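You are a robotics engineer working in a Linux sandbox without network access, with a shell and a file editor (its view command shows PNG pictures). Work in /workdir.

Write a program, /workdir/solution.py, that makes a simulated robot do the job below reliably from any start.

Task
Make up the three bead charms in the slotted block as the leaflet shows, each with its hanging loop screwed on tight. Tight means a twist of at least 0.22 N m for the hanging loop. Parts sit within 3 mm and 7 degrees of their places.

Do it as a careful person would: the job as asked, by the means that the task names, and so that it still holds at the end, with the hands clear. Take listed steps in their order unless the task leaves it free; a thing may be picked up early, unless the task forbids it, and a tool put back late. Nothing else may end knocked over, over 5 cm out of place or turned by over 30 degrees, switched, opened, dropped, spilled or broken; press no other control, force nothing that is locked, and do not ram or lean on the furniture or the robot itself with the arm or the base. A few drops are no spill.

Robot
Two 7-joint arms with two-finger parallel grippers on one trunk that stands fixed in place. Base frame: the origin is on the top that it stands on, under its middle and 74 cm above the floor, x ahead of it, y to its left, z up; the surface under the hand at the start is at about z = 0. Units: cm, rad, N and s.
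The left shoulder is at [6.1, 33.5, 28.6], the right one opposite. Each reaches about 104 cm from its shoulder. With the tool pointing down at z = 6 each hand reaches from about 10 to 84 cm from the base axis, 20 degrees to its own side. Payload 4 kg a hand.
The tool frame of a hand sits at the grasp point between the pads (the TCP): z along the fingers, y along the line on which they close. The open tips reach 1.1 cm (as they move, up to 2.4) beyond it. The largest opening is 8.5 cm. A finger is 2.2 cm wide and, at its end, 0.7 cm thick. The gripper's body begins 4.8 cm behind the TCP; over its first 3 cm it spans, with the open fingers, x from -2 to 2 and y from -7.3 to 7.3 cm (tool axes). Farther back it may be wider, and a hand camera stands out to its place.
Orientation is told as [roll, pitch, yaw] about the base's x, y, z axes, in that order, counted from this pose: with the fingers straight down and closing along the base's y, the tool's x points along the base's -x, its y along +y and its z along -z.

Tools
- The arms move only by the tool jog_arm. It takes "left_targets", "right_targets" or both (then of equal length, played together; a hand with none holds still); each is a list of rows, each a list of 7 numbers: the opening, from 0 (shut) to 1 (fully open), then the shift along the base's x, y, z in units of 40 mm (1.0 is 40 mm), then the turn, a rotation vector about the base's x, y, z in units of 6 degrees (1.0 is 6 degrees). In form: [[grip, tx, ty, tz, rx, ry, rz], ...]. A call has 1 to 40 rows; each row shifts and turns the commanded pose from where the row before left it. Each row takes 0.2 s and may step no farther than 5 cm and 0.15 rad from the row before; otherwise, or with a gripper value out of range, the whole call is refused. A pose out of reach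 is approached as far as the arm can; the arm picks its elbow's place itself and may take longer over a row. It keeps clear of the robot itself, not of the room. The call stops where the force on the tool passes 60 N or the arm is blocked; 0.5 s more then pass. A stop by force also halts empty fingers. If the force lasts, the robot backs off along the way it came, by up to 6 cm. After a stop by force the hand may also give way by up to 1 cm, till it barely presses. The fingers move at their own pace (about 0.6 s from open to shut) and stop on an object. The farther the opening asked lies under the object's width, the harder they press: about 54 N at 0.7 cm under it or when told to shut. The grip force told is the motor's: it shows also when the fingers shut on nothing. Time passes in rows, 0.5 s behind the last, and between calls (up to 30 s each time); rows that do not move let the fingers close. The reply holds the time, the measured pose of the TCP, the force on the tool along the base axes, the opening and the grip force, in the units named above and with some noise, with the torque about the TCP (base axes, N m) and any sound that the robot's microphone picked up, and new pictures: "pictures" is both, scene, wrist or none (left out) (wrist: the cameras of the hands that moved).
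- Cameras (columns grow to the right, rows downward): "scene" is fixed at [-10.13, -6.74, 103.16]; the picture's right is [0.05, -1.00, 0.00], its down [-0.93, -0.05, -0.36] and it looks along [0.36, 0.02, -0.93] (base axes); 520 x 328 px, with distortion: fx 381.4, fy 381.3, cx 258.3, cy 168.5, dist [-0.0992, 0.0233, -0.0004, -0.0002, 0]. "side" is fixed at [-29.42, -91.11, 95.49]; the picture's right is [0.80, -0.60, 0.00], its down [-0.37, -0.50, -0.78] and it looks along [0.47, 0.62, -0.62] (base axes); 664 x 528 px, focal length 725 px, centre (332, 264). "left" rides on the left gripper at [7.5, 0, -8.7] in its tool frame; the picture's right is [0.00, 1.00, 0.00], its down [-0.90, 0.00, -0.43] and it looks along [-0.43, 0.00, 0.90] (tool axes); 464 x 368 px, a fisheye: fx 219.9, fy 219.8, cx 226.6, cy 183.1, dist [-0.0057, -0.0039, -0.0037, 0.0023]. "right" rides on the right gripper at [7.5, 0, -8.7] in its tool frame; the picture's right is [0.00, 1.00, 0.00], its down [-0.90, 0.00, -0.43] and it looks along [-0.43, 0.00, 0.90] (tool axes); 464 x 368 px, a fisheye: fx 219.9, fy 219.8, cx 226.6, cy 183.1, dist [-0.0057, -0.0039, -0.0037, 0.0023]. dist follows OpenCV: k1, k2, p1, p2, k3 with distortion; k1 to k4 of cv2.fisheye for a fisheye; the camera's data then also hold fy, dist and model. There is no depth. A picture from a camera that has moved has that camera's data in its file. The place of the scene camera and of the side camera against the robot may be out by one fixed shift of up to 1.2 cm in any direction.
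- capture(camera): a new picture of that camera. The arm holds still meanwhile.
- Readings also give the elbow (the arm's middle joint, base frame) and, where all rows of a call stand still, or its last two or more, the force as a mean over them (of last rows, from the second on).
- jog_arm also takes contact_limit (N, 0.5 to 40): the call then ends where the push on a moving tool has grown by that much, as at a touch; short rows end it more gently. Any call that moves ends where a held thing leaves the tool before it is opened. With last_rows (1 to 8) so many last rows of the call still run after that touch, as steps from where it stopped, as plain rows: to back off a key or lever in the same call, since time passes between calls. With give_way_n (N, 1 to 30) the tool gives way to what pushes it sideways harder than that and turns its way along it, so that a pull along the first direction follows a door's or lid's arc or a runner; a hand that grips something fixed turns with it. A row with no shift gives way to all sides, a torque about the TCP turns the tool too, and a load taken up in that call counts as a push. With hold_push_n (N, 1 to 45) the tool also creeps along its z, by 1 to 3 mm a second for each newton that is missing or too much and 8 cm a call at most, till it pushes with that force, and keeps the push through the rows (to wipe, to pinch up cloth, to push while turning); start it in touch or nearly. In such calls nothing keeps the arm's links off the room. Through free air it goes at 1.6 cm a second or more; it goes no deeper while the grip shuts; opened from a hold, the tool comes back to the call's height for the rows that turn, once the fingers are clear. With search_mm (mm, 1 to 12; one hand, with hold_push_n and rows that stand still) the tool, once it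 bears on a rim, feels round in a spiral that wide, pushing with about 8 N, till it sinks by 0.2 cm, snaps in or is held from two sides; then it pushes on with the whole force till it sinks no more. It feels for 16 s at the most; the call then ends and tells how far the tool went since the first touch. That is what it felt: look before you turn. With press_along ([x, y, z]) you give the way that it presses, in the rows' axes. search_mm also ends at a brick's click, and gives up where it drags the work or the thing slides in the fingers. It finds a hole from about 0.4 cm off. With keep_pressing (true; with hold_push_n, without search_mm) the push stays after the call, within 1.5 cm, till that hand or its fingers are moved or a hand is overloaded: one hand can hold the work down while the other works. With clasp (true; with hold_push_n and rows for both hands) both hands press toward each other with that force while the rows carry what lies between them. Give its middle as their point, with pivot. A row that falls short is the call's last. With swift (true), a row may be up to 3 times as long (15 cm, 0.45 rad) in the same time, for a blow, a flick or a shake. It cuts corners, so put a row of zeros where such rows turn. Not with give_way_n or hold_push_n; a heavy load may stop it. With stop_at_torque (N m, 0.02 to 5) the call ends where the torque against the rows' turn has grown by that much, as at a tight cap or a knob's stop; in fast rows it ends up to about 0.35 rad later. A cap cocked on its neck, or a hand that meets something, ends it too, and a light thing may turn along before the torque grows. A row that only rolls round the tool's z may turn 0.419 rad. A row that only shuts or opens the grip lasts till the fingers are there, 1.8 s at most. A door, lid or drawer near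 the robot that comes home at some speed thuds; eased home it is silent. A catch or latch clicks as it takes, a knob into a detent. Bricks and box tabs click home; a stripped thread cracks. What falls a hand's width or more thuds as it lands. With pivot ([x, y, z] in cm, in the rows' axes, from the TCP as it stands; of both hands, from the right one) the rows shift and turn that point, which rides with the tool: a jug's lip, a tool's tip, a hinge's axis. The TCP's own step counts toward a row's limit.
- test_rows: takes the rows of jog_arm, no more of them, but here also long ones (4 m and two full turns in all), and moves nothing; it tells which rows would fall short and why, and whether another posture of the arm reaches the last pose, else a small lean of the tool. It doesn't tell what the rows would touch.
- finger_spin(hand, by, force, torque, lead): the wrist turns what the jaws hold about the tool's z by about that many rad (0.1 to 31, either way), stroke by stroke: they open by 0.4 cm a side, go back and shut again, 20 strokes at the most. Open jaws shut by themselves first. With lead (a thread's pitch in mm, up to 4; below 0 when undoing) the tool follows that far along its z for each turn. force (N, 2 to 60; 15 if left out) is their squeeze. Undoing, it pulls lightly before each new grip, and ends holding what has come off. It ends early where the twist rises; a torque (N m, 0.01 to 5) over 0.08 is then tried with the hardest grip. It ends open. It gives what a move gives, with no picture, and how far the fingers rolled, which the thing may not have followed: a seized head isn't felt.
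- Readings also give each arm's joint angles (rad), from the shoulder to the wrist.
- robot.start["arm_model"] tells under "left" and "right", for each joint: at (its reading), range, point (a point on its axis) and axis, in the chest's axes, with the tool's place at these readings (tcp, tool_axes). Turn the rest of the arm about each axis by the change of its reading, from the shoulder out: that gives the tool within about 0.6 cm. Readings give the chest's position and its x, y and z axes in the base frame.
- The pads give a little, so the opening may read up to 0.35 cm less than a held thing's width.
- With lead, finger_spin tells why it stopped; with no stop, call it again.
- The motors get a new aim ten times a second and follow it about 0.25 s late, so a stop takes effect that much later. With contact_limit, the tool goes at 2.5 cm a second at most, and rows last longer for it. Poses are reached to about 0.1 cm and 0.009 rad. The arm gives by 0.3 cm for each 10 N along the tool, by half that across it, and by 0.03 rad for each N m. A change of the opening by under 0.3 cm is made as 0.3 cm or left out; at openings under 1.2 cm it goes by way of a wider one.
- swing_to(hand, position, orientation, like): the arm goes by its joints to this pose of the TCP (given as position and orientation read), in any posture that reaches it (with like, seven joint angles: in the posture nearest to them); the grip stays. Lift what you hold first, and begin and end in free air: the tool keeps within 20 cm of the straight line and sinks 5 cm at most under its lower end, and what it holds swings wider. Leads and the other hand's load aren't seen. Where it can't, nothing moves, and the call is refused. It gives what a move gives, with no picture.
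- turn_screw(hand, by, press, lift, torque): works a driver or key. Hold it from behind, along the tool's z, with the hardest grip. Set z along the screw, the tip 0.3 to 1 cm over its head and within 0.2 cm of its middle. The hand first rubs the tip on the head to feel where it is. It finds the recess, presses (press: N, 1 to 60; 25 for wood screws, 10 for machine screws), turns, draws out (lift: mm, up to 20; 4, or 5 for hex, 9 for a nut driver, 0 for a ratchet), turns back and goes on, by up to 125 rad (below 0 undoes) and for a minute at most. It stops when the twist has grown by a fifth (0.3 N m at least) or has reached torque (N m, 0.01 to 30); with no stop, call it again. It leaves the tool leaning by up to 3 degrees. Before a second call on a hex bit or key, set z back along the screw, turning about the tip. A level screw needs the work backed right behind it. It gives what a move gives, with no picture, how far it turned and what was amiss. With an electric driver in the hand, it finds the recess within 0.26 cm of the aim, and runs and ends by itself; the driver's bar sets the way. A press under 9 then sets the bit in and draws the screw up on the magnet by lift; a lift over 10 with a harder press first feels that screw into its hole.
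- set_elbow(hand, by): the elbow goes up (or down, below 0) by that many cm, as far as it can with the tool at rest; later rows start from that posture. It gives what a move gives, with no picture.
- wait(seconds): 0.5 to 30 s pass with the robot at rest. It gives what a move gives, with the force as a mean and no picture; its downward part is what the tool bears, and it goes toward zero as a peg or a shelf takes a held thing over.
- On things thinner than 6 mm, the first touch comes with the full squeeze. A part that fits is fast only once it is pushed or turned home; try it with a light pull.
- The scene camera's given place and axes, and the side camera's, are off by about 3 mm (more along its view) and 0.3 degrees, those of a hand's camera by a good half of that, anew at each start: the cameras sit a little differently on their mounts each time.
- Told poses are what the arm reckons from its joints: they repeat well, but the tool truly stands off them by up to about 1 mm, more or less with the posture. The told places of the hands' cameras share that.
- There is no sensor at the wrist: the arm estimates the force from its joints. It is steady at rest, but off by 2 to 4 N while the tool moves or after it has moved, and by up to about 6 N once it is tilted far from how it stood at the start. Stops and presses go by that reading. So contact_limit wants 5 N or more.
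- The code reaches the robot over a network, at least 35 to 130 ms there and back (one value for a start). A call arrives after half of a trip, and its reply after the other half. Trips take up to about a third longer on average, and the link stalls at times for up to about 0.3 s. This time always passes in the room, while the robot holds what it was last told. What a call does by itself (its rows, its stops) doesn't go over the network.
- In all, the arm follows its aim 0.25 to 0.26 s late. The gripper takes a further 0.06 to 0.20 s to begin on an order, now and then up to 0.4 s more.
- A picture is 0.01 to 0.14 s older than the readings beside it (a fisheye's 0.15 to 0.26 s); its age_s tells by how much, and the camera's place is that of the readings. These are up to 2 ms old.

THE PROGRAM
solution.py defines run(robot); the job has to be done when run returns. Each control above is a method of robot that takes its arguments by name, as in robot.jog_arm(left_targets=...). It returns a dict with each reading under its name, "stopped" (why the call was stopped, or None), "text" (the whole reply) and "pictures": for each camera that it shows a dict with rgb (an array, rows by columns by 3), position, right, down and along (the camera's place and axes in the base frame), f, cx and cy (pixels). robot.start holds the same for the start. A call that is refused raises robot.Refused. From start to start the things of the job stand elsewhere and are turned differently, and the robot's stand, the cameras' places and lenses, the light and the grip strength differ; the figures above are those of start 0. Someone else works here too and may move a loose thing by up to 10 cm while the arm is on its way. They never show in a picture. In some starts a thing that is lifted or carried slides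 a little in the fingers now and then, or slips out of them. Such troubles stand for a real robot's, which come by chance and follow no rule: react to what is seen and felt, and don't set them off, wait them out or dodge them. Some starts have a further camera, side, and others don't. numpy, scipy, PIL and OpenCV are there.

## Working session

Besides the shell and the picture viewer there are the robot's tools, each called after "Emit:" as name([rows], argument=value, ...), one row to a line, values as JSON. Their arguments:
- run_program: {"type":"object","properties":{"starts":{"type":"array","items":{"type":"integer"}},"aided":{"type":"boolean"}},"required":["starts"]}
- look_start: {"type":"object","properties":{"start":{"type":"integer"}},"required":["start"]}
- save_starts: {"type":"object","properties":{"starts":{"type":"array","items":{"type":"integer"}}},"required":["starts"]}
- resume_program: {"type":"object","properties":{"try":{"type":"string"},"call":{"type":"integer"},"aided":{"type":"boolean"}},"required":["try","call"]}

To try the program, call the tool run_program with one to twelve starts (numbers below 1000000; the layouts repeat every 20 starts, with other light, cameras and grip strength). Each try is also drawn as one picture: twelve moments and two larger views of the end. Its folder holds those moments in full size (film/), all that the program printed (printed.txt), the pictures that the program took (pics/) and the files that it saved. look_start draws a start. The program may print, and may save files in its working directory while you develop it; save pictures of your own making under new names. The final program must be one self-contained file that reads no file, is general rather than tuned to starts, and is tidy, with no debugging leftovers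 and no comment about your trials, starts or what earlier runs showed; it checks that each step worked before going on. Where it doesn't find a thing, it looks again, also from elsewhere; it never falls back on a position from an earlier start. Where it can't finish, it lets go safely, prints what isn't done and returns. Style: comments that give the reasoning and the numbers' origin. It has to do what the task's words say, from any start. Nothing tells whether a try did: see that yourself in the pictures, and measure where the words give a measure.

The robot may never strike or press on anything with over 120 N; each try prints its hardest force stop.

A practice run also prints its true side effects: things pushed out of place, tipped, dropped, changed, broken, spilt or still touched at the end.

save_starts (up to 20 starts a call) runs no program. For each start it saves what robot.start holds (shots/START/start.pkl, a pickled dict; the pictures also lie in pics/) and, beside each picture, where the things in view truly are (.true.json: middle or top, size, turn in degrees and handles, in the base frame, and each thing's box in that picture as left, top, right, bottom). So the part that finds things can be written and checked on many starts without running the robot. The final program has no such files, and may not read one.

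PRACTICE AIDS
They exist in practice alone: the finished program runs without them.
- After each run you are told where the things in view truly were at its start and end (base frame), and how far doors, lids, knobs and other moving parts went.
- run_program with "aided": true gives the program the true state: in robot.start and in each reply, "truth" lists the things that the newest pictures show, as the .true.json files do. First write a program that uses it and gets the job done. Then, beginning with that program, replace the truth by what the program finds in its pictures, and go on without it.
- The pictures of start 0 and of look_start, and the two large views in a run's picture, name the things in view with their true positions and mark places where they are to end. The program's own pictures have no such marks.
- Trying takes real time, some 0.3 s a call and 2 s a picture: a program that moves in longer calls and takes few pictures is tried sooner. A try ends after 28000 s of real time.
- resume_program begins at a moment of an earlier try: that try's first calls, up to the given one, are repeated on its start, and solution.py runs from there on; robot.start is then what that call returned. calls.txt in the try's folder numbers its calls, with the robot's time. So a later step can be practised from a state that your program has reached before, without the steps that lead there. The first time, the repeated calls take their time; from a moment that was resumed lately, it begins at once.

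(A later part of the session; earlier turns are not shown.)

```bash
cd /workdir && cat src/20_block.py src/30_brass.py src/50_arm.py
```

```text
# ---------------------------------------------------------------- finding the block

# What is measured on the block: its three white labels and its three dark slots.
MARKS = ([((LABEL_X, y, LABEL_Z), LABEL_SIZE, 1) for y in SLOT_Y]
         + [((0.0, y, BLOCK_TOP), SLOT_SIZE, -1) for y in SLOT_Y])


def spot_block(view):
    """Rough poses for the block in a wide view, the likeliest first: where each of its marks
    stands out against what lies beside it."""
    per_cm, found = 6, []
    shade = np.log(view.grey() + 10)

    def moved(values, x, y):
        return np.roll(values, (-round(x * per_cm), -round(y * per_cm)), (0, 1))

    for yaw in range(-40, 41, 3):
        cells, scores = sheet(level(*view.hand.at[:2], 0, yaw), 26, 36, per_cm), []
        for x, z, sign, size, around in ((LABEL_X, LABEL_Z, 1, (9, 7), ((0, 2.2), (0, -2.2))),
                                         (0, BLOCK_TOP, -1, (9, 3), ((0, 2.2), (0, -2.2), (0.8, 0), (-0.8, 0)))):
            patch = cv2.blur(view.sample(sign * shade, cells + z * Z), size)
            seen = cv2.erode(view.sample(view.clear, cells + z * Z), np.ones((27, 27))) > 0.99
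            contrast = seen * (patch - np.max([moved(patch, *offset) for offset in around], axis=0))
            scores += [moved(contrast, x, y) for y in SLOT_Y]
        score = np.min(scores, axis=0)
        i, j = np.unravel_index(score.argmax(), score.shape)
        found.append((score[i, j], level(*cells[i, j], yaw)))
    poses = []
    for score, pose in sorted(found, key=lambda item: -item[0]):
        if score > 0.1 and all(apart(pose.at, other.at) > 4 for other in poses):
            poses.append(pose)
    return poses


def measure_marks(view, block, play):
    """The picture places of those marks that are in sight, by their number in MARKS."""
    grey, pixels = view.grey(), {}
    for number, (place, size, sign) in enumerate(MARKS):
        guess = Pose(points_of(block, place), block.axes)
        at, contrast = centre_on(view, sign * grey, guess, from_rectangle(size), np.array(size) / 2, play)
        if contrast > 0.12 * view.sample(grey, sheet(guess, 1.2, 1.4, 5)).mean():
            pixels[number] = view.project(at)
    return pixels


def white_of(view, block):
    """Gains for red, green and blue that make the labels' paper neutral."""
    paper = np.vstack([view.sample(view.raw.astype(np.float32), sheet(chain(block, level(*place)), 0.6, 0.8, 10))
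                       .reshape(-1, 3) for place, _, sign in MARKS if sign > 0])
    colour = paper[paper.sum(1) > np.median(paper.sum(1))].mean(0)
    return colour.mean() / colour


def adjust(sightings, block, mount, mount_known):
    """Fits the block's pose, and unless it is known the camera's mount, to the marks measured in
    several views. Views at different yaws tell the two apart. Returns both and the misfit in pixels."""
    marks = np.array([place for place, _, _ in MARKS])
    # A camera sits within about 0.17 cm and 0.003 rad of its told place; the arm's height is good to 0.06 cm.
    spread = np.array([5, 5, 0.06, 20] + [0.17] * 3 + [0.003] * 3) * np.where(np.arange(10) > 3, not mount_known, 1)

    def unpack(values):
        step = values * spread
        return (Pose(block.at * (1, 1, 0) + step[:3], turn(Z, step[3]) @ block.axes),
                Pose(mount.at + step[4:7], Rotation.from_rotvec(step[7:]).as_matrix() @ mount.axes))

    def misses(values):
        pose, camera = unpack(values)
        return np.concatenate([view.project(points_of(pose, marks[number]), chain(view.hand, camera)) - pixel
                               for view, pixels in sightings for number, pixel in pixels.items()])

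    values = least_squares(lambda v: np.r_[misses(v) / 0.5, v], np.zeros(10), loss='soft_l1', f_scale=2).x
    return (*unpack(values), 1.5 * np.median(np.abs(misses(values))))


# ---------------------------------------------------------------- finding the brass parts

def rod_shape(low, high):
    """In short lengths, as the fisheye bends straight lines."""
    cuts = np.linspace(low, high, int(np.ceil((high - low) / 2)) + 1)
    return [drum(ROD_RADIUS, a, b) for a, b in zip(cuts, cuts[1:])]


def ring_shape(radius=0.62, wire=0.08):
    def section(t):
        return [((radius + wire * np.cos(u)) * np.cos(t), wire * np.sin(u),
                 RING_MIDDLE + (radius + wire * np.cos(u)) * np.sin(t)) for u in np.arange(6) * np.pi / 3]
    turns = np.linspace(0, 2 * np.pi, 13)
    return [np.array(section(a) + section(b)) for a, b in zip(turns, turns[1:])]


PADDLE_SHAPE = [np.array([(x, side * y, z) for x in (-0.22, 0.22) for side in (-1, 1)
                          for y, z in ((0.7, 0), (1.1, 0.4), (1.1, 1.85), (0.45, 2.8))]),
                drum(0.45, 2.8, COLLAR_TOP)]
BAR_SHAPE = PADDLE_SHAPE + rod_shape(COLLAR_TOP, BAR_LENGTH)
LOOP_SHAPE = [drum(0.65, -0.6, 0.55, 16)] + ring_shape()        # the ring lies in the x-z plane


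class Window:
    """The part of a view around a brass part, to compare with the part's outline at a trial pose."""
    FINE = 4        # outlines are drawn this many times finer than the picture

    def __init__(self, view, shape, pose, margin):
        self.view = view
        pixels = view.project(points_of(pose, np.vstack(shape)))
        limit = np.array(view.clear.shape[::-1])
        self.low = np.clip(pixels.min(0) - margin, 0, limit - 2).astype(int)
        self.high = np.clip(pixels.max(0) + margin, self.low + 2, limit).astype(int)
        part = np.s_[self.low[1]:self.high[1], self.low[0]:self.high[0]]
        self.brass, self.clear = view.brass()[part], view.clear[part]

    def draw(self, shape, pose):
        size = self.high - self.low
        canvas = np.zeros((size[1] * self.FINE, size[0] * self.FINE), np.uint8)
        pixels = self.view.project(points_of(pose, np.vstack(shape))) - self.low
        corners = np.round(((pixels + 0.5) * self.FINE - 0.5) * 16).astype(np.int32)
        for piece in np.split(corners, np.cumsum([len(piece) for piece in shape])[:-1]):
            cv2.fillConvexPoly(canvas, cv2.convexHull(piece), 255, cv2.LINE_8, 4)
        return cv2.resize(canvas, tuple(int(n) for n in size), interpolation=cv2.INTER_AREA) / np.float32(255)

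    def expect(self, shape, pose, blur):
        """Takes the brass's level from inside the outline and the ground's from around it."""
        inside = self.draw(shape, pose)
        around = self.clear * (cv2.GaussianBlur(inside, (0, 0), blur) < 0.06)
        self.ground = (cv2.GaussianBlur(np.minimum(self.brass, 0.55) * around, (0, 0), 2 + blur)
                       / (cv2.GaussianBlur(around, (0, 0), 2 + blur) + 1e-6))
        body = self.brass[(inside > 0.9) & (self.clear > 0)]
        self.level = max(0.65, np.median(body)) if body.size else 1.0
        self.seen = cv2.GaussianBlur(np.minimum(self.brass, 1.1 * self.level) * self.clear, (0, 0), blur - 0.9)
        self.blur = blur

    def model(self, shape, pose):
        cover = cv2.GaussianBlur(self.draw(shape, pose), (0, 0), 0.9)
        return cover, (self.ground + cover * (self.level - self.ground)) * self.clear

    def misses(self, shape, pose):
        return (cv2.GaussianBlur(self.model(shape, pose)[1], (0, 0), self.blur - 0.9) - self.seen).ravel()

    def tally(self, shape, pose):
        """The misfit near the outline, and what it would be with no part there."""
        cover, model = self.model(shape, pose)
        near = cv2.dilate(cover, np.ones((7, 7))) > 0.3
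        return np.array([((image - self.seen)[near] ** 2).sum() for image in (model, self.ground * self.clear)])


def nudged(pose, middle, step):
    """The pose after a shift (cm) and a turn (degrees) about its own axes through `middle`."""
    axes = pose.axes @ Rotation.from_rotvec(np.radians(step[3:])).as_matrix()
    return Pose(points_of(pose, middle + step[:3]) - axes @ middle, axes)


# `quality` is the share of the brass along the outline that the shape explains (about 0.9 if it
# is right), and `amount` is how much brass that is.
Fit = namedtuple('Fit', 'pose quality amount')


def fit_shape(views, shape, pose, middle, spread):
    """Moves a shape till its outline matches the brass in the views, from blurred to sharp.
    `spread` is how far it may be off along and about its own axes (0: not at all)."""
    middle, spread = np.array(middle, float), np.array(spread, float)
    free, step = np.flatnonzero(spread), np.zeros(6)
    probes = np.diag([0.04] * 3 + [np.degrees(0.04 / np.abs(np.vstack(shape) - middle).max())] * 2 + [3.0])
    windows = [Window(view, shape, pose, 24) for view in views]

    def misses(trial):
        # Neighbouring pixels err together, hence the low weight against `spread`.
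        placed = nudged(pose, middle, trial)
        return np.concatenate([window.misses(shape, placed) for window in windows] + [0.5 * trial[free] / spread[free]])

    for blur in (3.0, 1.8, 1.2):
        for _ in range(4):
            for window in windows:
                window.expect(shape, nudged(pose, middle, step), blur)
            slopes = np.array([(misses(step + probes[k]) - misses(step - probes[k])) / 2 for k in free])
            change = np.linalg.solve(slopes @ slopes.T, -slopes @ misses(step))
            step[free] += np.clip(change, -8, 8) * probes[free, free]
            if np.abs(change).max() < 0.1 * blur:
                break
    pose = nudged(pose, middle, step)
    left, whole = sum(window.tally(shape, pose) for window in windows)
    return Fit(pose, 1 - left / max(whole, 1e-6), whole - left)


def spot_brass(view, middle, half):
    """Rough poses of the lying bars, and of other small brass things, within `half` of a place."""
    per_cm = 8
    cells = sheet(level(*middle[:2], 1.5), half + 9, half + 9, per_cm)
    brass = view.sample(view.brass() * view.clear, cells)
    radius = np.linalg.norm(sheet(level(0, 0, 0), 2.4, 2.4, per_cm), axis=-1)
    core, rim = (np.float32(mask / mask.sum()) for mask in (radius < 0.6, (radius > 1.8) & (radius < 2.4)))
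    blobs = cv2.filter2D(brass, -1, core) - cv2.filter2D(brass, -1, rim)
    turns = np.radians(np.arange(0, 360, 1.5))
    along = np.stack([np.cos(turns), np.sin(turns)], -1)[:, None]
    across = along[..., ::-1] * (-1, 1)
    bars, others = [], []
    for i, j in peaks(blobs * (np.abs(cells - middle)[..., :2].max(2) < half), 0.35, 2.2 * per_cm):
        def strip(side):
            spots = np.float32((i, j) + per_cm * (along * np.arange(2.2, 9, 0.2)[:, None] + across * side))
            return cv2.remap(brass, spots[..., 1], spots[..., 0], cv2.INTER_LINEAR)

        # A bar shows as a thin ridge of brass that runs away from its paddle.
        sides = np.arange(-0.45, 0.46, 0.15)
        ridges = np.array([np.percentile(strip(s) - np.maximum(strip(s - 0.6), strip(s + 0.6)), 35, axis=1)
                           for s in sides])
        side, way = np.unravel_index(ridges.argmax(), ridges.shape)
        if ridges.max() > 0.13:
            end = cells[i, j] + np.r_[sides[side] * across[way, 0] - 1.3 * along[way, 0], 0]
            bars.append(pointing(end, np.r_[along[way, 0], 0]))
        else:
            others.append(level(*cells[i, j]))
    return bars, others


def find_rod(view, seat, low):
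    """Looks for a standing rod, as a ridge of brass above height `low`. Returns how far its tip is off
    its place (a slot has 3.5 degrees of play, across the paddle only), or None if it is not there."""
    brass, heights = view.brass(), np.linspace(low, ROD_TIP - 0.3, 30)[:, None] - SLOT_FLOOR
    leans = np.arange(-0.8, 0.81, 0.04)[:, None] * seat.axes[:, 0]
    lines = seat.at + heights * Z + leans[:, None] * (heights - 0.9) / (BAR_LENGTH - 0.9)
    aside = turn(Z, heading(seat.at - view.camera.at)) @ Y
    rod = np.mean([view.sample(brass, lines + side * aside) for side in (-0.1, 0, 0.1)], axis=0)
    ground = np.maximum(*(view.sample(brass, lines + side * aside) for side in (-0.4, 0.4)))
    seen = view.sample(view.clear, lines)
    ridges = ((rod - ground) * seen).sum(1) / (seen.sum(1) + 2)
    best = (ridges - 0.04 * np.linalg.norm(leans, axis=1)).argmax()
    if ridges[best] < 0.08:     # half of what so thin a rod shows against wood
        return None
    return leans[best] * (np.linalg.norm(leans[best]) > 0.15)       # less is within the error of the view


def fit_bar(views, guess):
    """A lying bar's pose from two views, whether it is on the rails, on the table or leaning on something."""
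    low, high = (on_sight_line(views[0], guess, z) for z in (0.5, RAIL_Z))
    free = max((fit_shape(views, BAR_SHAPE, chain(start, level(0, 0, 0, roll)), (0, 0, 4), (1, 0.5, 0.7, 5, 8, 30))
                for start, roll in ((low, 0), (low, 60), (low, -60), (high, 0))), key=lambda fit: fit.quality)
    # The thin rod's slope is poorly seen, so the rails are believed if they explain about as much.
    on_rails = fit_shape(views, BAR_SHAPE, high, (0, 0, 4), (0, 0.5, 0.7, 5, 0, 0))
    return on_rails if on_rails.quality > free.quality - 0.05 else free


def on_sight_line(view, pose, z):
    """The pose at height z that the view shows in the same place."""
    sight = pose.at - view.camera.at
    return shifted(pose, sight * (z - pose.at[2]) / sight[2])


def fit_loop(views, guess):
    """A loop's pose from two views. Neither its ring's direction nor whether it stands is known."""
    at = on_sight_line(views[0], guess, 1.0).at
    standing = [fit_shape(views, LOOP_SHAPE, level(*at, yaw), (0, 0, 0.4), (0.5, 0.5, 0.4, 0, 0, 40))
                for yaw in (0, 45, 90, 135)]
    # A lying loop tends to tip on to its ring, which then lies flat.
    lying = [fit_shape(views, LOOP_SHAPE, Pose(at, turn(Z, yaw) @ turn(Y, 100) @ turn(Z, roll)), (0, 0, 0.4),
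                       (0.5, 0.5, 0.5, 25, 25, 60)) for yaw in range(0, 360, 45) for roll in (0, 90)]
    return max(standing + lying, key=lambda fit: fit.quality * fit.amount * (fit.quality > 0))


# ---------------------------------------------------------------- the arms

def hand_boxes(opening):
    """The hand as boxes in the tool's frame: fingers, inner and outer links, camera, body, wrist."""
    half = opening / 2
    return np.array([((-1.1, -half - 1.5, -2.0), (1.1, half + 1.5, finger_reach(opening))),
                     ((-2.0, -half - 3.3, -4.8), (2.0, half + 3.3, -2.0)),
                     ((-2.0, -7.3, -7.8), (2.0, 7.3, -4.2)),
                     ((2.0, -2.8, -12.0), (10.0, 2.8, -6.8)),
                     ((-3.8, -3.8, -14.0), (3.8, 3.8, -7.8)),
                     ((-4.7, -4.7, -35.0), (4.7, 4.7, -14.0))])


def hand_corners(pose, opening):
    return np.array([points_of(pose, box(*limits.T)) for limits in hand_boxes(opening)])


def between_pads(pose):
    """Where a small part is that the hand holds."""
    return points_of(pose, (0, 0, 1.8))


def tip_height(pose, opening):
    """The height of the finger tips' lowest corner."""
    return points_of(pose, box((-1.1, 1.1), (0,), (finger_reach(opening),)))[:, 2].min()


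class Arm:
    """One arm with its hand and camera. The lengths are those of robot.start['arm_model']."""
    UPPER, FORE, HAND = 42.1, 31.4, 31.0
    SPAN = (25.6, 68.0)         # from the shoulder to the wrist, between a folded and a nearly straight elbow

    def __init__(self, robot, side):
        self.robot, self.side = robot, side
        self.sign = 1 if side == 'left' else -1
        self.senses = (-self.sign, 1, self.sign, 1, self.sign, 1, self.sign)    # the arms are mirror images
        self.shoulder = np.array([6.0, 33.0 * self.sign, 28.6])
        self.home = Pose(np.array([30.0, 46.0 * self.sign, 22.0]), tool_axes(180))
        self.held = None        # the pose in the hand of the part that it holds
        self.take(robot.start)
        self.asked = min(self.opening, 8.5)
        picture = robot.start['pictures'][side]
        axes = Rotation.from_matrix(np.array([picture[k] for k in ('right', 'down', 'along')]).T).as_matrix()
        self.mount = chain(inverse(self.pose), Pose(np.array(picture['position']), axes))
        self.white = np.ones(3)
        self.block = None       # as this arm measures it: each arm errs in its own way

    def take(self, reply):
        """Takes in the readings of a reply."""
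        roll, pitch, yaw = np.degrees(reply[self.side + '_orientation'])
        self.pose = Pose(np.array(reply[self.side + '_position']), tool_axes(yaw, pitch, roll))
        self.joints = np.degrees(reply[self.side + '_joint angles'])
        self.opening = reply[self.side + '_opening']
        self.twist = reply[self.side + '_ft_torque'][2]
        if self.held and self.opening < 0.18:       # half of the thinnest part
            self.held = None
            raise Slipped('it slipped out of the fingers')
        return reply

    def wrist(self, pose):
        return pose.at - self.HAND * pose.axes[:, 2] - self.shoulder

    def posture(self, pose):
        """The joint angles for a pose with the elbow straight up, where it is clear of the mast and the table."""
        wrist = self.wrist(pose)
        cosine = (wrist @ wrist - self.UPPER ** 2 - self.FORE ** 2) / (2 * self.UPPER * self.FORE)
        bend = np.arccos(np.clip(cosine, -1, 1))
        lean = angle_between(Z, wrist) - heading((self.UPPER + self.FORE * np.cos(bend), self.FORE * np.sin(bend)))
        forearm = turn(Z, heading(wrist)) @ turn(Y, lean + np.degrees(bend))
        roll, droop, twist = Rotation.from_matrix(forearm.T @ pose.axes @ turn(Z, 180)).as_euler('ZYZ', degrees=True)
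        if abs(roll) > 135:
            roll, droop, twist = wrap(roll + 180), -droop, wrap(twist + 180)
        return np.array([heading(wrist), lean, 0, np.degrees(bend), roll, droop, twist]) * self.senses

    def pose_at(self, joints):
        """The hand's pose at these joint angles, to about 1 cm."""
        bearing, lean, swivel, bend, roll, droop, twist = joints * self.senses
        upper = turn(Z, bearing) @ turn(Y, lean)
        fore = upper @ turn(Z, swivel) @ turn(Y, bend)
        axes = fore @ turn(Z, roll) @ turn(Y, droop) @ turn(Z, twist + 180)
        return Pose(self.shoulder + (self.UPPER * upper + self.FORE * fore + self.HAND * axes) @ Z, axes)

    def reaches(self, pose):
        return self.SPAN[0] <= np.linalg.norm(self.wrist(pose)) <= self.SPAN[1] and abs(self.posture(pose)[5]) < 110

    def easy_yaw(self, place):
        """The yaw at which an upright hand has its last joint in the middle: camera away from the shoulder."""
        return 180 + heading(place - self.shoulder)

    def drawn_in(self, pose, aside):
        """An easy pose where the hand can swing all round: on the same bearing from the shoulder, or
        `aside` degrees from it to the arm's own side."""
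        out = turn(Z, heading(pose.at - self.shoulder) + self.sign * aside) @ X
        at = np.r_[(self.shoulder + 28 * out)[:2], pose.at[2]]
        return Pose(at, tool_axes(self.easy_yaw(at)))

    def rows_through(self, poses, step):
        """Rows along straight lines from here through the poses, of `step` cm and 8 degrees at most."""
        rows, last = [], self.pose
        for pose in poses:
            shift = pose.at - last.at
            rotation = Rotation.from_matrix(pose.axes @ last.axes.T).as_rotvec(degrees=True)
            count = int(max(1, np.ceil(np.linalg.norm(shift) / step), np.ceil(np.linalg.norm(rotation) / 8)))
            rows += [[*(shift / 4 / count), *(rotation / 6 / count)]] * count
            last = pose
        return rows

    def send(self, rows, **options):
        """Plays rows of shifts and turns, up to a stop."""
        for first in range(0, len(rows), 40):
            targets = [[float(self.asked / 8.5), *map(float, row)] for row in rows[first:first + 40]]
            reply = self.take(self.robot.jog_arm(**{self.side + '_targets': targets}, pictures='none', **options))
            if reply['stopped'] or 'out of reach' in reply['text']:
                break

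    def off(self, pose):
        """How far the hand is from a pose, with a degree counting as 0.1 cm."""
        return max(np.linalg.norm(pose.at - self.pose.at), degrees_apart(pose, self.pose) / 10)

    def go(self, *poses, step=3.0):
        """Moves through free air."""
        if len(poses) > 1 or self.off(poses[0]) > 0.3:
            self.send(self.rows_through(poses, step))
        if 0.6 < self.off(poses[-1]) < 3:
            self.send(self.rows_through(poses[-1:], 0.5), contact_limit=12)
        if self.off(poses[-1]) > 0.6:
            raise Setback(f'the {self.side} arm did not get to {poses[-1].at.round(1)}')

    def descend(self, pose):
        """Comes down through what should be free air, slowly enough to stop short if it is not."""
        if self.off(pose) > 0.3:
            self.send(self.rows_through([pose], 0.5), contact_limit=20)
        if self.off(pose) > 0.6:
            self.rise(2)
            raise Astray(f'something is in the way of the {self.side} hand')

    def settle(self, pose):
        """Moves through free air, and takes out the 0.1 cm by which a move falls short."""
        self.go(pose)
        for _ in range(3):
            if self.off(pose) > 0.03:
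                self.send(self.rows_through([pose], 1.0))

    def feel(self, pose, limit=8.0, step=0.25):
        """Moves slowly to a pose. Returns False if something was met on the way."""
        for _ in range(2):      # the force is only estimated, so one stop may be a false one
            self.send(self.rows_through([pose], step), contact_limit=limit)
            if np.linalg.norm(pose.at - self.pose.at) < 0.15:
                return True
            limit *= 0.7
        return False

    def rise(self, by):
        self.send(self.rows_through([shifted(self.pose, by * Z)], 1.5))

    def roll(self, degrees, pace, sink=0.0, **options):
        """Turns about the upright, `pace` degrees in a row. Returns how far the hand went round."""
        count, before = int(np.ceil(abs(degrees) / pace)), tool_angles(self.pose.axes)[0]
        self.send([[0, 0, -sink / 4 / count, 0, 0, degrees / 6 / count]] * count, **options)
        return degrees / 2 + wrap(tool_angles(self.pose.axes)[0] - before - degrees / 2)

    def jaws(self, opening):
        """Opens or shuts the jaws, and returns the opening at which they stand."""
        self.asked, self.held = opening, None
        self.send([[0] * 6])
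        return self.opening

    def look(self):
        self.send([[0] * 6] * 2)        # a picture is up to 0.26 s old, so the hand has to have been at rest
        picture = self.robot.capture(camera=self.side)['pictures'][self.side]
        return View(picture, self.pose, self.opening, self.mount, self.white)

    def swing_joints(self, pose):
        joints = self.posture(pose)
        joints[6] = wrap(joints[6] - 20) + 20       # of the last joint's two ends, this one is easier to leave
        return np.clip(joints, -160, 160)

    def swing(self, pose):
        """Crosses free air by the joints, and arrives with the elbow up. Along straight lines the elbow
        would drift, and in time wind the shoulder up to its end. Returns False if it finds no way."""
        try:
            self.take(self.robot.swing_to(hand=self.side, position=pose.at.tolist(),
                                          orientation=np.radians(tool_angles(pose.axes)[::-1]).tolist(),
                                          like=np.radians(self.swing_joints(pose)).tolist()))
        except self.robot.Refused:
            return False
        return True
```

```bash
cd /workdir && cat src/60_bench.py src/70_job.py
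```

```text
# ---------------------------------------------------------------- getting about and looking

class Bench:
    """The two arms at the table: what stands in their way, how they get about, and the block."""

    def __init__(self, robot):
        self.robot = robot
        self.left, self.right = Arm(robot, 'left'), Arm(robot, 'right')
        self.block = None
        self.charms = [[], [], []]      # the names of the parts in each slot, from the bar up

    def other(self, arm):
        return self.right if arm is self.left else self.left

    def seat(self, arm, slot):
        """The pose of a bar that stands in a slot."""
        return chain(arm.block, level(0, SLOT_Y[slot], SLOT_FLOOR))

    def stack_top(self, slot):
        return SLOT_FLOOR + COLLAR_TOP + sum(PARTS[name].height for name in self.charms[slot][1:5])

    def obstacles(self, arm, beside):
        """Balls (x, y, z, radius) round the robot's mast and bases, the resting arm and the charms."""
        balls = [(1.6 - 0.23 * z, 0, z, 6.5 if z < 15 else 4) for z in range(2, 60, 4)]
        balls += [(6, y, z, 5.5) for y in (-33, 33) for z in range(2, 30, 4)]
        balls += [(*self.other(arm).shoulder[:2], z, 9) for z in range(30, 60, 5)]
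        balls += [(*self.other(arm).home.at[:2], z, 9) for z in range(28, 60, 6)]
        for slot, charm in enumerate(self.charms):
            if charm and slot != beside:
                (x, y, _), top = self.seat(arm, slot).at, self.stack_top(slot)
                tip, thick = (ROD_TIP + 1.6, 0.8) if 'loop' in charm else (ROD_TIP, ROD_RADIUS)
                balls += [(x, y, z, BIG.width / 2 if z < top - 1 else thick) for z in np.arange(tip, 2, -0.7)]
        return np.array(balls)

    def clearance(self, arm, pose, opening, beside=None):
        """The hand's least distance from all that is known to be there, but the charm in slot `beside`."""
        boxes, balls = hand_boxes(opening), self.obstacles(arm, beside)
        local = points_of(inverse(pose), balls[:, :3])[:, None]
        outside = np.maximum(np.maximum(boxes[:, 0] - local, local - boxes[:, 1]), 0)
        lowest = hand_corners(pose, opening)[..., 2].min(1)
        return min((np.linalg.norm(outside, axis=-1) - balls[:, 3:]).min(), self.room(pose, opening),
                   lowest[1] - TRAY_FLOOR, lowest[2:].min() - RAIL_Z)

    def room(self, pose, opening):
        """The hand's least distance from the wall, 37 cm behind the block, and from the leaflet's stand.
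        That is light, 30 cm high, and leans back by 30 degrees from a foot 11 cm or more behind the block."""
        if self.block is None:
            return np.inf
        x, y, z = (hand_corners(pose, opening) - self.block.at).T
        foot = np.array([11, 10, 10, 10, 10, 10])       # only the fingers may come right up to it
        gaps = 0.87 * (foot + 0.57 * z - x), LEAFLET_Y[0] - y, y - LEAFLET_Y[1], z - 30
        return min(np.max(gaps, axis=0).min(), 36 - x.max())

    def effort(self, arm, pose, opening, beside=None):
        """How awkward a pose is, on the scale of degrees of tilt; infinite if it will not do."""
        twist = abs(arm.posture(pose)[6])
        gap = self.clearance(arm, pose, opening, beside) if arm.reaches(pose) else 0
        # Near the last joint's end the arm has to help with its elbow.
        return 0.08 * twist + 50 * (twist > 150) + 15 * max(0.0, 1.8 - gap) if gap > 0.3 else np.inf

    def travel(self, arm, pose):
        """Goes to a pose in free air: straight if it is near, or else over everything."""
        self.park(self.other(arm))
        top = max(arm.pose.at[2], pose.at[2], 7.0)
        start, end = at_height(arm.pose, top), at_height(pose, top)
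        way = (between(start, end, share) for share in np.linspace(0, 1, 9))
        if (not arm.held and apart(start.at, end.at) < 15 and degrees_apart(start, end) < 60
                and all(self.effort(arm, hand, arm.asked) < 25 for hand in way)):
            arm.go(start, end)
            arm.descend(pose)
        else:
            self.cross(arm, pose)

    def cross(self, arm, pose):
        """Rises, swings across and comes down. A swing bows out from the shoulder; if that would
        bring the hand near the leaflet, it is drawn in first, and out to the side if need be."""
        # A swing may sink on its way, so what hangs lowest starts 3.5 cm over a finished charm.
        height = 23.5 if arm.held and np.linalg.norm(arm.held.at) > 4 else 20.0
        arm.go(at_height(arm.pose, height))
        end = at_height(pose, height)

        def room_by(stops):
            """The least room on the way through these poses; more than 3 cm is no better."""
            joints = np.array([arm.joints, *map(arm.swing_joints, stops)])
            way = map(arm.pose_at, np.concatenate(np.linspace(joints[:-1], joints[1:], 25)))
            return min(3.0, *(self.room(hand, arm.asked) for hand in way))

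        if room_by([end]) < 2 or not arm.swing(end):
            detours = ([arm.drawn_in(arm.pose, leaving), arm.drawn_in(end, arriving), end]
                       for leaving, arriving in itertools.product((0, 35), repeat=2))
            for stop in max(detours, key=room_by):
                if not arm.swing(stop):
                    arm.go(stop)
        arm.go(end)
        arm.descend(pose)

    def park(self, arm):
        if arm.off(arm.home) > 2:
            self.cross(arm, arm.home)

    def view_from(self, arm, point, offset):
        """Looks at a point with the camera at `offset` from it, in the easiest pose that shows it
        well. The charms are masked out of the view. Returns None if there is no such pose, or if a
        charm would be in the way."""
        eye, sight = point + offset, -offset / np.linalg.norm(offset)
        charms = [self.seat(arm, slot) for slot, charm in enumerate(self.charms) if charm]
        if any(apart(passed, point) > 1 and passed[2] < 13 and apart(passed, charm.at) < 2
               for passed in np.linspace(point, eye, 20) for charm in charms):
            return None
        options, lowest = [], LOOSE_TOP + 1.5 * bool(arm.held)
        for yaw, pitch in itertools.product(range(0, 360, 15), range(-50, 51, 10)):
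            axes = tool_axes(yaw, pitch)
            pose = Pose(eye - axes @ arm.mount.at, axes)
            right, down, along = sight @ axes @ arm.mount.axes
            above, aside = np.degrees(np.arctan2(-down, along)), np.degrees(np.arcsin(right))
            # The point must be clear of the fingers and of the picture's edge.
            if 0 <= above <= 31 and abs(aside) < 25 and tip_height(pose, arm.asked) > lowest:
                options.append((abs(pitch) + 0.5 * abs(aside) + 2 * self.effort(arm, pose, arm.asked), pose))
        pose = easiest(options)
        if pose is None:
            return None
        self.travel(arm, pose)
        view = arm.look()
        for charm in charms:
            view.hide([drum(1.6, z, z + 3.7) for z in (1.8, 5.5, 9.2)], charm)
        return view

    def view_down(self, arm, point, height):
        """Looks straight down at a point, from higher up if the arm cannot get that near."""
        views = (self.view_from(arm, point * (1, 1, 0), Z * (height + extra)) for extra in (0, 2, 5, 9, 14))
        return next(filter(None, views), None)

    def view_aslant(self, arm, point, away):
        """A view that, with one from `away`, gives the depth: as near and as much across as can be."""
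        bearing = heading(point - away) if apart(point, away) > 3 else arm.easy_yaw(point) - 180
        views = (self.view_from(arm, point, turn(Z, bearing + side) @ (0.6 * height, 0, height))
                 for height in (14, 18, 24) for side in (0, 60, -60, 120, -120, 180))
        return next(filter(None, views), None)

    def make_ready(self):
        """Both hands draw back from the leaflet and the wall, and apart, before they turn."""
        for arm in (self.right, self.left):
            arm.go(Pose(np.array([35.0, arm.pose.at[1], 27.0]), arm.pose.axes))
        for arm in sorted((self.left, self.right), key=lambda arm: -arm.sign * arm.pose.at[1]):
            arm.go(Pose(np.array([35.0, 36.0 * arm.sign, 27.0]), arm.pose.axes))
            self.park(arm)
            arm.jaws(3.5)

    def find_block(self):
        """Looks for the block between the arms, then to either side, and measures it with both."""
        for x, y, z in ((31, 2, 20), (29, -10, 18), (29, 14, 18), (31, 2, 16), (29, -22, 24), (29, 28, 24)):
            self.travel(self.left, Pose(np.array([x, y, z], float), tool_axes(180)))
            for guess in spot_block(self.left.look())[:2]:
                if (self.calibrate(self.left, guess)
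                        and any(self.calibrate(self.right, self.left.block) for _ in range(2))):
                    self.block = self.left.block
                    return
        raise Trouble('the slotted block was not found')

    def calibrate(self, arm, block):
        """Measures the block from three sides, which also tells how the camera sits on the hand."""
        sightings = []
        for turned, pitch, z in ((0, -12, 15), (-120, 0, 8), (0, 0, 8), (120, 0, 8)):
            axes = tool_axes(arm.easy_yaw(block.at) + turned, pitch)
            pose = Pose(points_of(block, (-2, 0, z)) - 3.5 * axes[:, 0], axes)
            pose = next(filter(arm.reaches, (shifted(pose, extra * Z) for extra in range(15))), None)
            if pose is None:
                return False
            (arm.go if sightings else partial(self.travel, arm))(pose)
            view = arm.look()
            pixels = measure_marks(view, block, 0.8 if sightings else 1.3)
            if not sightings:
                if len(pixels) < 4:
                    return False
                block = adjust([(view, pixels)], block, arm.mount, True)[0]
                arm.white = white_of(view, block)
            sightings.append((view, pixels))
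        block, mount, misfit = adjust(sightings, block, arm.mount, False)
        if misfit > 1.2 or sum(len(pixels) for _, pixels in sightings) < 12:
            return False
        arm.block, arm.mount = block, mount
        return True

    def follow_block(self):
        """Measures the block again, as it stands loose. One view is good to 0.1 cm, so less is left alone."""
        view = self.view_down(self.left, points_of(self.block, LABEL_X * X), 26)     # the fingers stay over the charms
        pixels = measure_marks(view, self.block, 2.5) if view else {}
        if len(pixels) >= 3:
            block, _, misfit = adjust([(view, pixels)], self.block, self.left.mount, True)
            moved = max(apart(points_of(block, y * Y), points_of(self.block, y * Y)) for y in SLOT_Y)
            if misfit < 1.2 and moved > 0.12:
                self.right.block = chain(chain(block, inverse(self.block)), self.right.block)
                self.left.block = self.block = block


def easiest(options):
    """The choice with the least effort among (effort, choice) pairs, or None if none will do."""
    effort, choice = min(options, key=lambda option: option[0], default=(np.inf, None))
    return choice if effort < np.inf else None


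# ---------------------------------------------------------------- the job

# Where to try for a hole that the rod's tip has missed: two rings round the first aim, and then
# as far as the slot lets a bar lean.
RINGS = [turn(Z, bearing + 90 * ring) @ X * 0.22 * ring for ring in (1, 2) for bearing in range(0, 360, 60)]
PATTERN = np.array([0 * X, *RINGS, 0.66 * X, -0.66 * X])


class Job(Fetcher):
    TRIES = 20      # for one part; setting a toppled one upright takes up to three

    # ---- bars

    def bar_grasp(self, slot):
        """The hand's pose in a bar's frame. The hand is 45 degrees off the rod, so that it leans as
        much one way over the lying bar as the other way over the standing one. For a slot near the
        shoulder it is also swung round the rod, which takes the wrist away from the shoulder."""
        for swing in range(0, 41, 2):
            # The lower finger must clear the tray's floor, so a swung hand holds the rod nearer its tips.
            room = RAIL_Z - TRAY_FLOOR - 0.3 - 1.5 * np.sin(np.radians(swing))
            depth = finger_reach(0) + 1.1 - room / np.cos(np.radians(swing)) / np.sqrt(0.5)
            axes = tool_axes(swing, -45)
            grasp = Pose(5.0 * Z - depth * axes[:, 2], axes)
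            if self.left.reaches(chain(self.seat(self.left, slot), grasp)):
                return grasp
        raise Trouble('its slot is out of reach')

    def stand_bar(self, slot, name):
        arm, seat, depth = self.left, self.seat(self.left, slot), BLOCK_TOP - SLOT_FLOOR
        self.fetch_bar(self.bar_grasp(slot))
        hand = chain(seat, inverse(arm.held))
        with self.falling_into(arm, seat):
            self.travel(arm, shifted(hand, (depth + 2) * Z))
            self.check_hold(arm, name)
            # The paddle's tapered end finds the slot's length by itself, but its width only from 0.1 cm off.
            offsets = np.outer([0, -1, 1, -2, 2, -3, 3], 0.15 * seat.axes[:, 0])
            if not self.probe(arm, shifted(hand, depth * Z), offsets):
                raise Astray('it did not go into the slot')
            arm.feel(Pose(np.r_[arm.pose.at[:2], hand.at[2] + 0.05], hand.axes), step=0.12)
            if apart(arm.pose.at, hand.at) > 0.08:      # a bar stays as askew as it is left
                arm.feel(Pose(np.r_[hand.at[:2], arm.pose.at[2]], hand.axes), step=0.1)
        arm.jaws(2.0)
        arm.go(shifted(arm.pose, -4 * arm.pose.axes[:, 2]))
        if find_rod(arm.look(), seat, self.stack_top(slot) + 0.3) is None:
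            raise Astray('it does not stand in the slot')
        self.charms[slot].append(name)

    def probe(self, arm, over, offsets):
        """Feels for a hole at one offset after another. Returns whether the held part has sunk in at one."""
        for offset in offsets:
            arm.settle(shifted(over, offset + Z * min(0.9, arm.pose.at[2] + 0.4 - over.at[2])))
            if arm.feel(shifted(over, offset - 1.2 * Z), limit=6, step=0.14):
                return True
        return False

    @contextlib.contextmanager
    def falling_into(self, arm, seat):
        """A part that slips out right over its place may well land in it: the step's own check will tell."""
        try:
            yield
        except Slipped:
            if apart(between_pads(arm.pose), seat.at) > 2.5:
                raise

    def check_hold(self, arm, name):
        """Looks whether a bar or bead still sits in the fingers as it was taken. Returns the view."""
        view, pose = arm.look(), chain(arm.pose, arm.held)
        if name == 'bar':
            fitted, quality, _ = fit_shape([view], BAR_SHAPE, pose, (0, 0, 5), (0.2, 0.2, 0.5, 0, 4, 0))
            seen, expected, good = fitted.at, pose.at, quality > 0.6
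        else:
            top = chain(pose, level(0, 0, PARTS[name].height / 2))
            seen, contrast = find_hole(view, top, PARTS[name], 0.7)
            expected, good = top.at, contrast > 0.25
        sight = expected - view.camera.at       # one view tells little along this line
        if not good or np.linalg.norm(np.cross(seen - expected, sight)) > 0.3 * np.linalg.norm(sight):
            raise Setback('it has slid in the fingers')
        return view

    # ---- beads and loops

    def over_rod(self, arm, slot, name, low, yaws):
        """The hand's pose that has the held part's underside at the rod's tip, turned so that the
        hand can take it down to height `low` past the other charms."""
        seat, options = self.seat(arm, slot), []
        for yaw in yaws:
            hand = chain(level(*seat.at[:2], ROD_TIP + PARTS[name].height / 2, yaw), inverse(arm.held))
            way = (shifted(hand, z * Z) for z in (low - ROD_TIP, 0, 2))
            options.append((max(self.effort(arm, pose, arm.opening + 1, slot) for pose in way), hand))
        hand = easiest(options)
        if hand is None:
            raise Setback('as it is held, the hand cannot get it to the rod')
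        return hand

    def thread_bead(self, slot, name):
        arm, bead, seat = self.right, PARTS[name], self.seat(self.right, slot)
        self.fetch(name)
        over = self.over_rod(arm, slot, name, self.stack_top(slot), range(0, 360, 10))
        # The lowest beads slide the last bit by themselves: the gripper's body, 4.8 cm behind the TCP, is over the rod.
        down = at_height(shifted(over, (self.stack_top(slot) + 0.1 - ROD_TIP) * Z), ROD_TIP - 4.6)
        # From a little beyond the rod, the camera sees the bead's place past the hand.
        beyond = shifted(over, 2 * Z - 2.5 * over.axes[:, 0] * (1, 1, 0))
        self.travel(arm, beyond)
        before = self.check_hold(arm, name)
        lean = find_rod(before, seat, self.stack_top(slot) + 0.3)
        if lean is None:
            raise Astray('the rod is not to be seen')
        with self.falling_into(arm, seat):
            if not self.probe(arm, over, lean + PATTERN):
                raise Astray('the rod did not go into its hole')
            arm.feel(down, step=0.4)
        arm.jaws(bead.width + 0.9)
        arm.go(shifted(over, 2 * Z), beyond)
        place = np.r_[seat.at[:2], self.stack_top(slot) + bead.height / 2]
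        # A bead where there was bare rod changes the colours by about 0.2, a shifted shadow by half that.
        if change(before, arm.look(), place, 0.35 * bead.width) < 0.14:
            raise Astray('it is not on the rod')
        self.charms[slot].append(name)

    def add_loop(self, slot, name):
        arm, seat = self.left, self.seat(self.left, slot)
        self.fetch(name)
        ring = heading(seat.axes[:, 1])     # in the paddle's plane, as the leaflet shows; the thread has whole turns
        over = self.over_rod(arm, slot, name, ROD_TIP - 0.5, (ring, ring + 180))
        with self.falling_into(arm, seat):
            self.travel(arm, shifted(over, 1.5 * Z))
            for offset in PATTERN:
                arm.settle(shifted(over, offset + Z * min(0.9, arm.pose.at[2] - over.at[2])))
                arm.feel(shifted(over, offset - 1.2 * Z), limit=6, step=0.1)
                # The loop has taken if a light pull brings the charm along; the slot is three times as deep.
                rest, before = arm.pose, arm.look()
                arm.rise(0.6)
                if has_risen(before, arm.look(), np.r_[seat.at[:2], self.stack_top(slot) - BIG.height / 2]):
                    break
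            else:
                raise Astray('it did not take on the rod')
            arm.feel(Pose(np.r_[over.at[:2], rest.at[2]], rest.axes), limit=6, step=0.15)
        arm.jaws(2.6)
        self.screw_loop(slot, ring)
        self.leave_upright(slot, ring)
        self.charms[slot].append(name)

    def screw_loop(self, slot, ring):
        """Turns the loop home by its ring, half a turn to a grip. The hand only rolls: faster rolls,
        or shifts while it holds on, would swing the elbow and lean the bar."""
        arm = self.left
        place = np.r_[self.seat(arm, slot).at[:2], ROD_TIP + 3.6]       # the finger tips are 0.2 cm over the barrel
        easy = arm.easy_yaw(place)
        yaw, turned = easy + 10 + wrap(ring - easy - 10, 180), 0.0
        arm.rise(3)
        arm.go(Pose(place + 3 * Z, tool_axes(easy + wrap(tool_angles(arm.pose.axes)[0] - easy) / 2)),
               Pose(place + 3 * Z, tool_axes(yaw)))
        arm.settle(Pose(place, tool_axes(yaw)))
        while turned < THREAD_TURN + 200:
            shut, slack, twists = arm.jaws(0), arm.twist, [0.0]
            if shut < 0.25:
                raise Astray('it is not on the rod')
            if shut > 0.7:
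                raise Trouble('its ring cannot be gripped')
            while yaw > easy - 77:
                # The last 30 degrees go in steps of 3, so that the twist stays far from stripping the thread.
                rolled = arm.roll(-max(3, min(yaw - easy + 80, THREAD_TURN - 30 - turned)), 10, stop_at_torque=0.6)
                yaw, turned = yaw + rolled, turned - rolled
                # One reading of the twist is good to 0.1 N m only. At about 0.45 N m, twice what is
                # asked, the ring begins to prise the jaws apart; that and the readings have to agree.
                twists.append(arm.twist - slack)
                prised = arm.opening - shut
                if (prised > 0.08 and max(twists[-3:]) > TIGHT + 0.08) or min(twists[-2:]) > TIGHT + 0.35:
                    if turned < THREAD_TURN - 180:
                        raise Trouble('it has seized before it is home')
                    return
                if prised > 0.25:
                    raise Trouble('its ring slips in the jaws')
            arm.jaws(2.6)
            yaw += arm.roll(180, 12, sink=THREAD_LEAD / 2)
        raise Trouble('it does not come tight')

    def leave_upright(self, slot, ring):
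        """Lets go of a finished charm. It may fall aside in its slot's play; shutting the jaws on
        its ring then brings it back."""
        arm = self.left
        arm.roll(9, 9, sink=0.1)        # undoes the wind-up in the pads, and sets the paddle down
        rest, loop = arm.pose, level(*self.seat(arm, slot).at[:2], LOOP_HOME, ring)
        for _ in range(3):
            arm.jaws(2.6)
            arm.rise(3)
            seen, quality, _ = fit_shape([arm.look()], LOOP_SHAPE, loop, (0, 0, 0), (0, 0.5, 0, 0, 0, 0))
            if quality < 0.3 or apart(seen.at, loop.at) < 0.25:
                return
            arm.go(rest, step=1.0)
            arm.jaws(0)
        arm.jaws(2.6)
        arm.rise(3)

    # ---- the whole

    def add_part(self, slot, name):
        """Does one step of one charm, beginning again after each setback."""
        step = {'bar': self.stand_bar, 'loop': self.add_loop}.get(name, self.thread_bead)
        self.hint, self.failed, setback = None, [], None
        for _ in range(self.TRIES):
            try:
                if isinstance(setback, Astray):
                    self.follow_block()
                return step(slot, name)
            except (Setback, self.robot.Refused) as failure:
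                setback = failure
                print(f'Charm {slot + 1}, {name}: {setback}.')
            finally:
                self.clear_hands(name)
        raise Trouble(setback)

    def clear_hands(self, name):
        """Leaves both hands empty, open and over the loose parts, whatever they were in the middle of."""
        for arm in (self.left, self.right):
            for _ in range(3):
                try:
                    if arm.held:
                        self.put_back(arm, name)
                    if arm.asked == 0:
                        self.hint = between_pads(arm.pose)
                        arm.jaws(arm.opening + 2)
                    if tip_height(arm.pose, arm.opening) < LOOSE_TOP:
                        arm.rise(LOOSE_TOP)
                    break
                except (Setback, self.robot.Refused):
                    continue

    def run(self):
        """Returns what has been left undone."""
        undone = {}
        try:
            self.make_ready()
            self.find_block()
        except (Setback, Trouble, self.robot.Refused) as trouble:
            return [f'all three charms, as {trouble}']
        for done, step in enumerate(STEPS):
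            for slot, name in enumerate(step):
                if len(self.charms[slot]) == done:
                    try:
                        self.add_part(slot, name)
                    except Trouble as trouble:
                        undone[slot] = f'charm {slot + 1} from its part {done + 1} ({name}) on, as {trouble}'
        for arm in (self.left, self.right):
            with contextlib.suppress(Setback, self.robot.Refused):
                self.park(arm)
        return list(undone.values())


def run(robot):
    undone = Job(robot).run()
    for what in undone:
        print(f'Not done: {what}.')
    if not undone:
        print('All three charms are made up, with their loops screwed on tight.')
```

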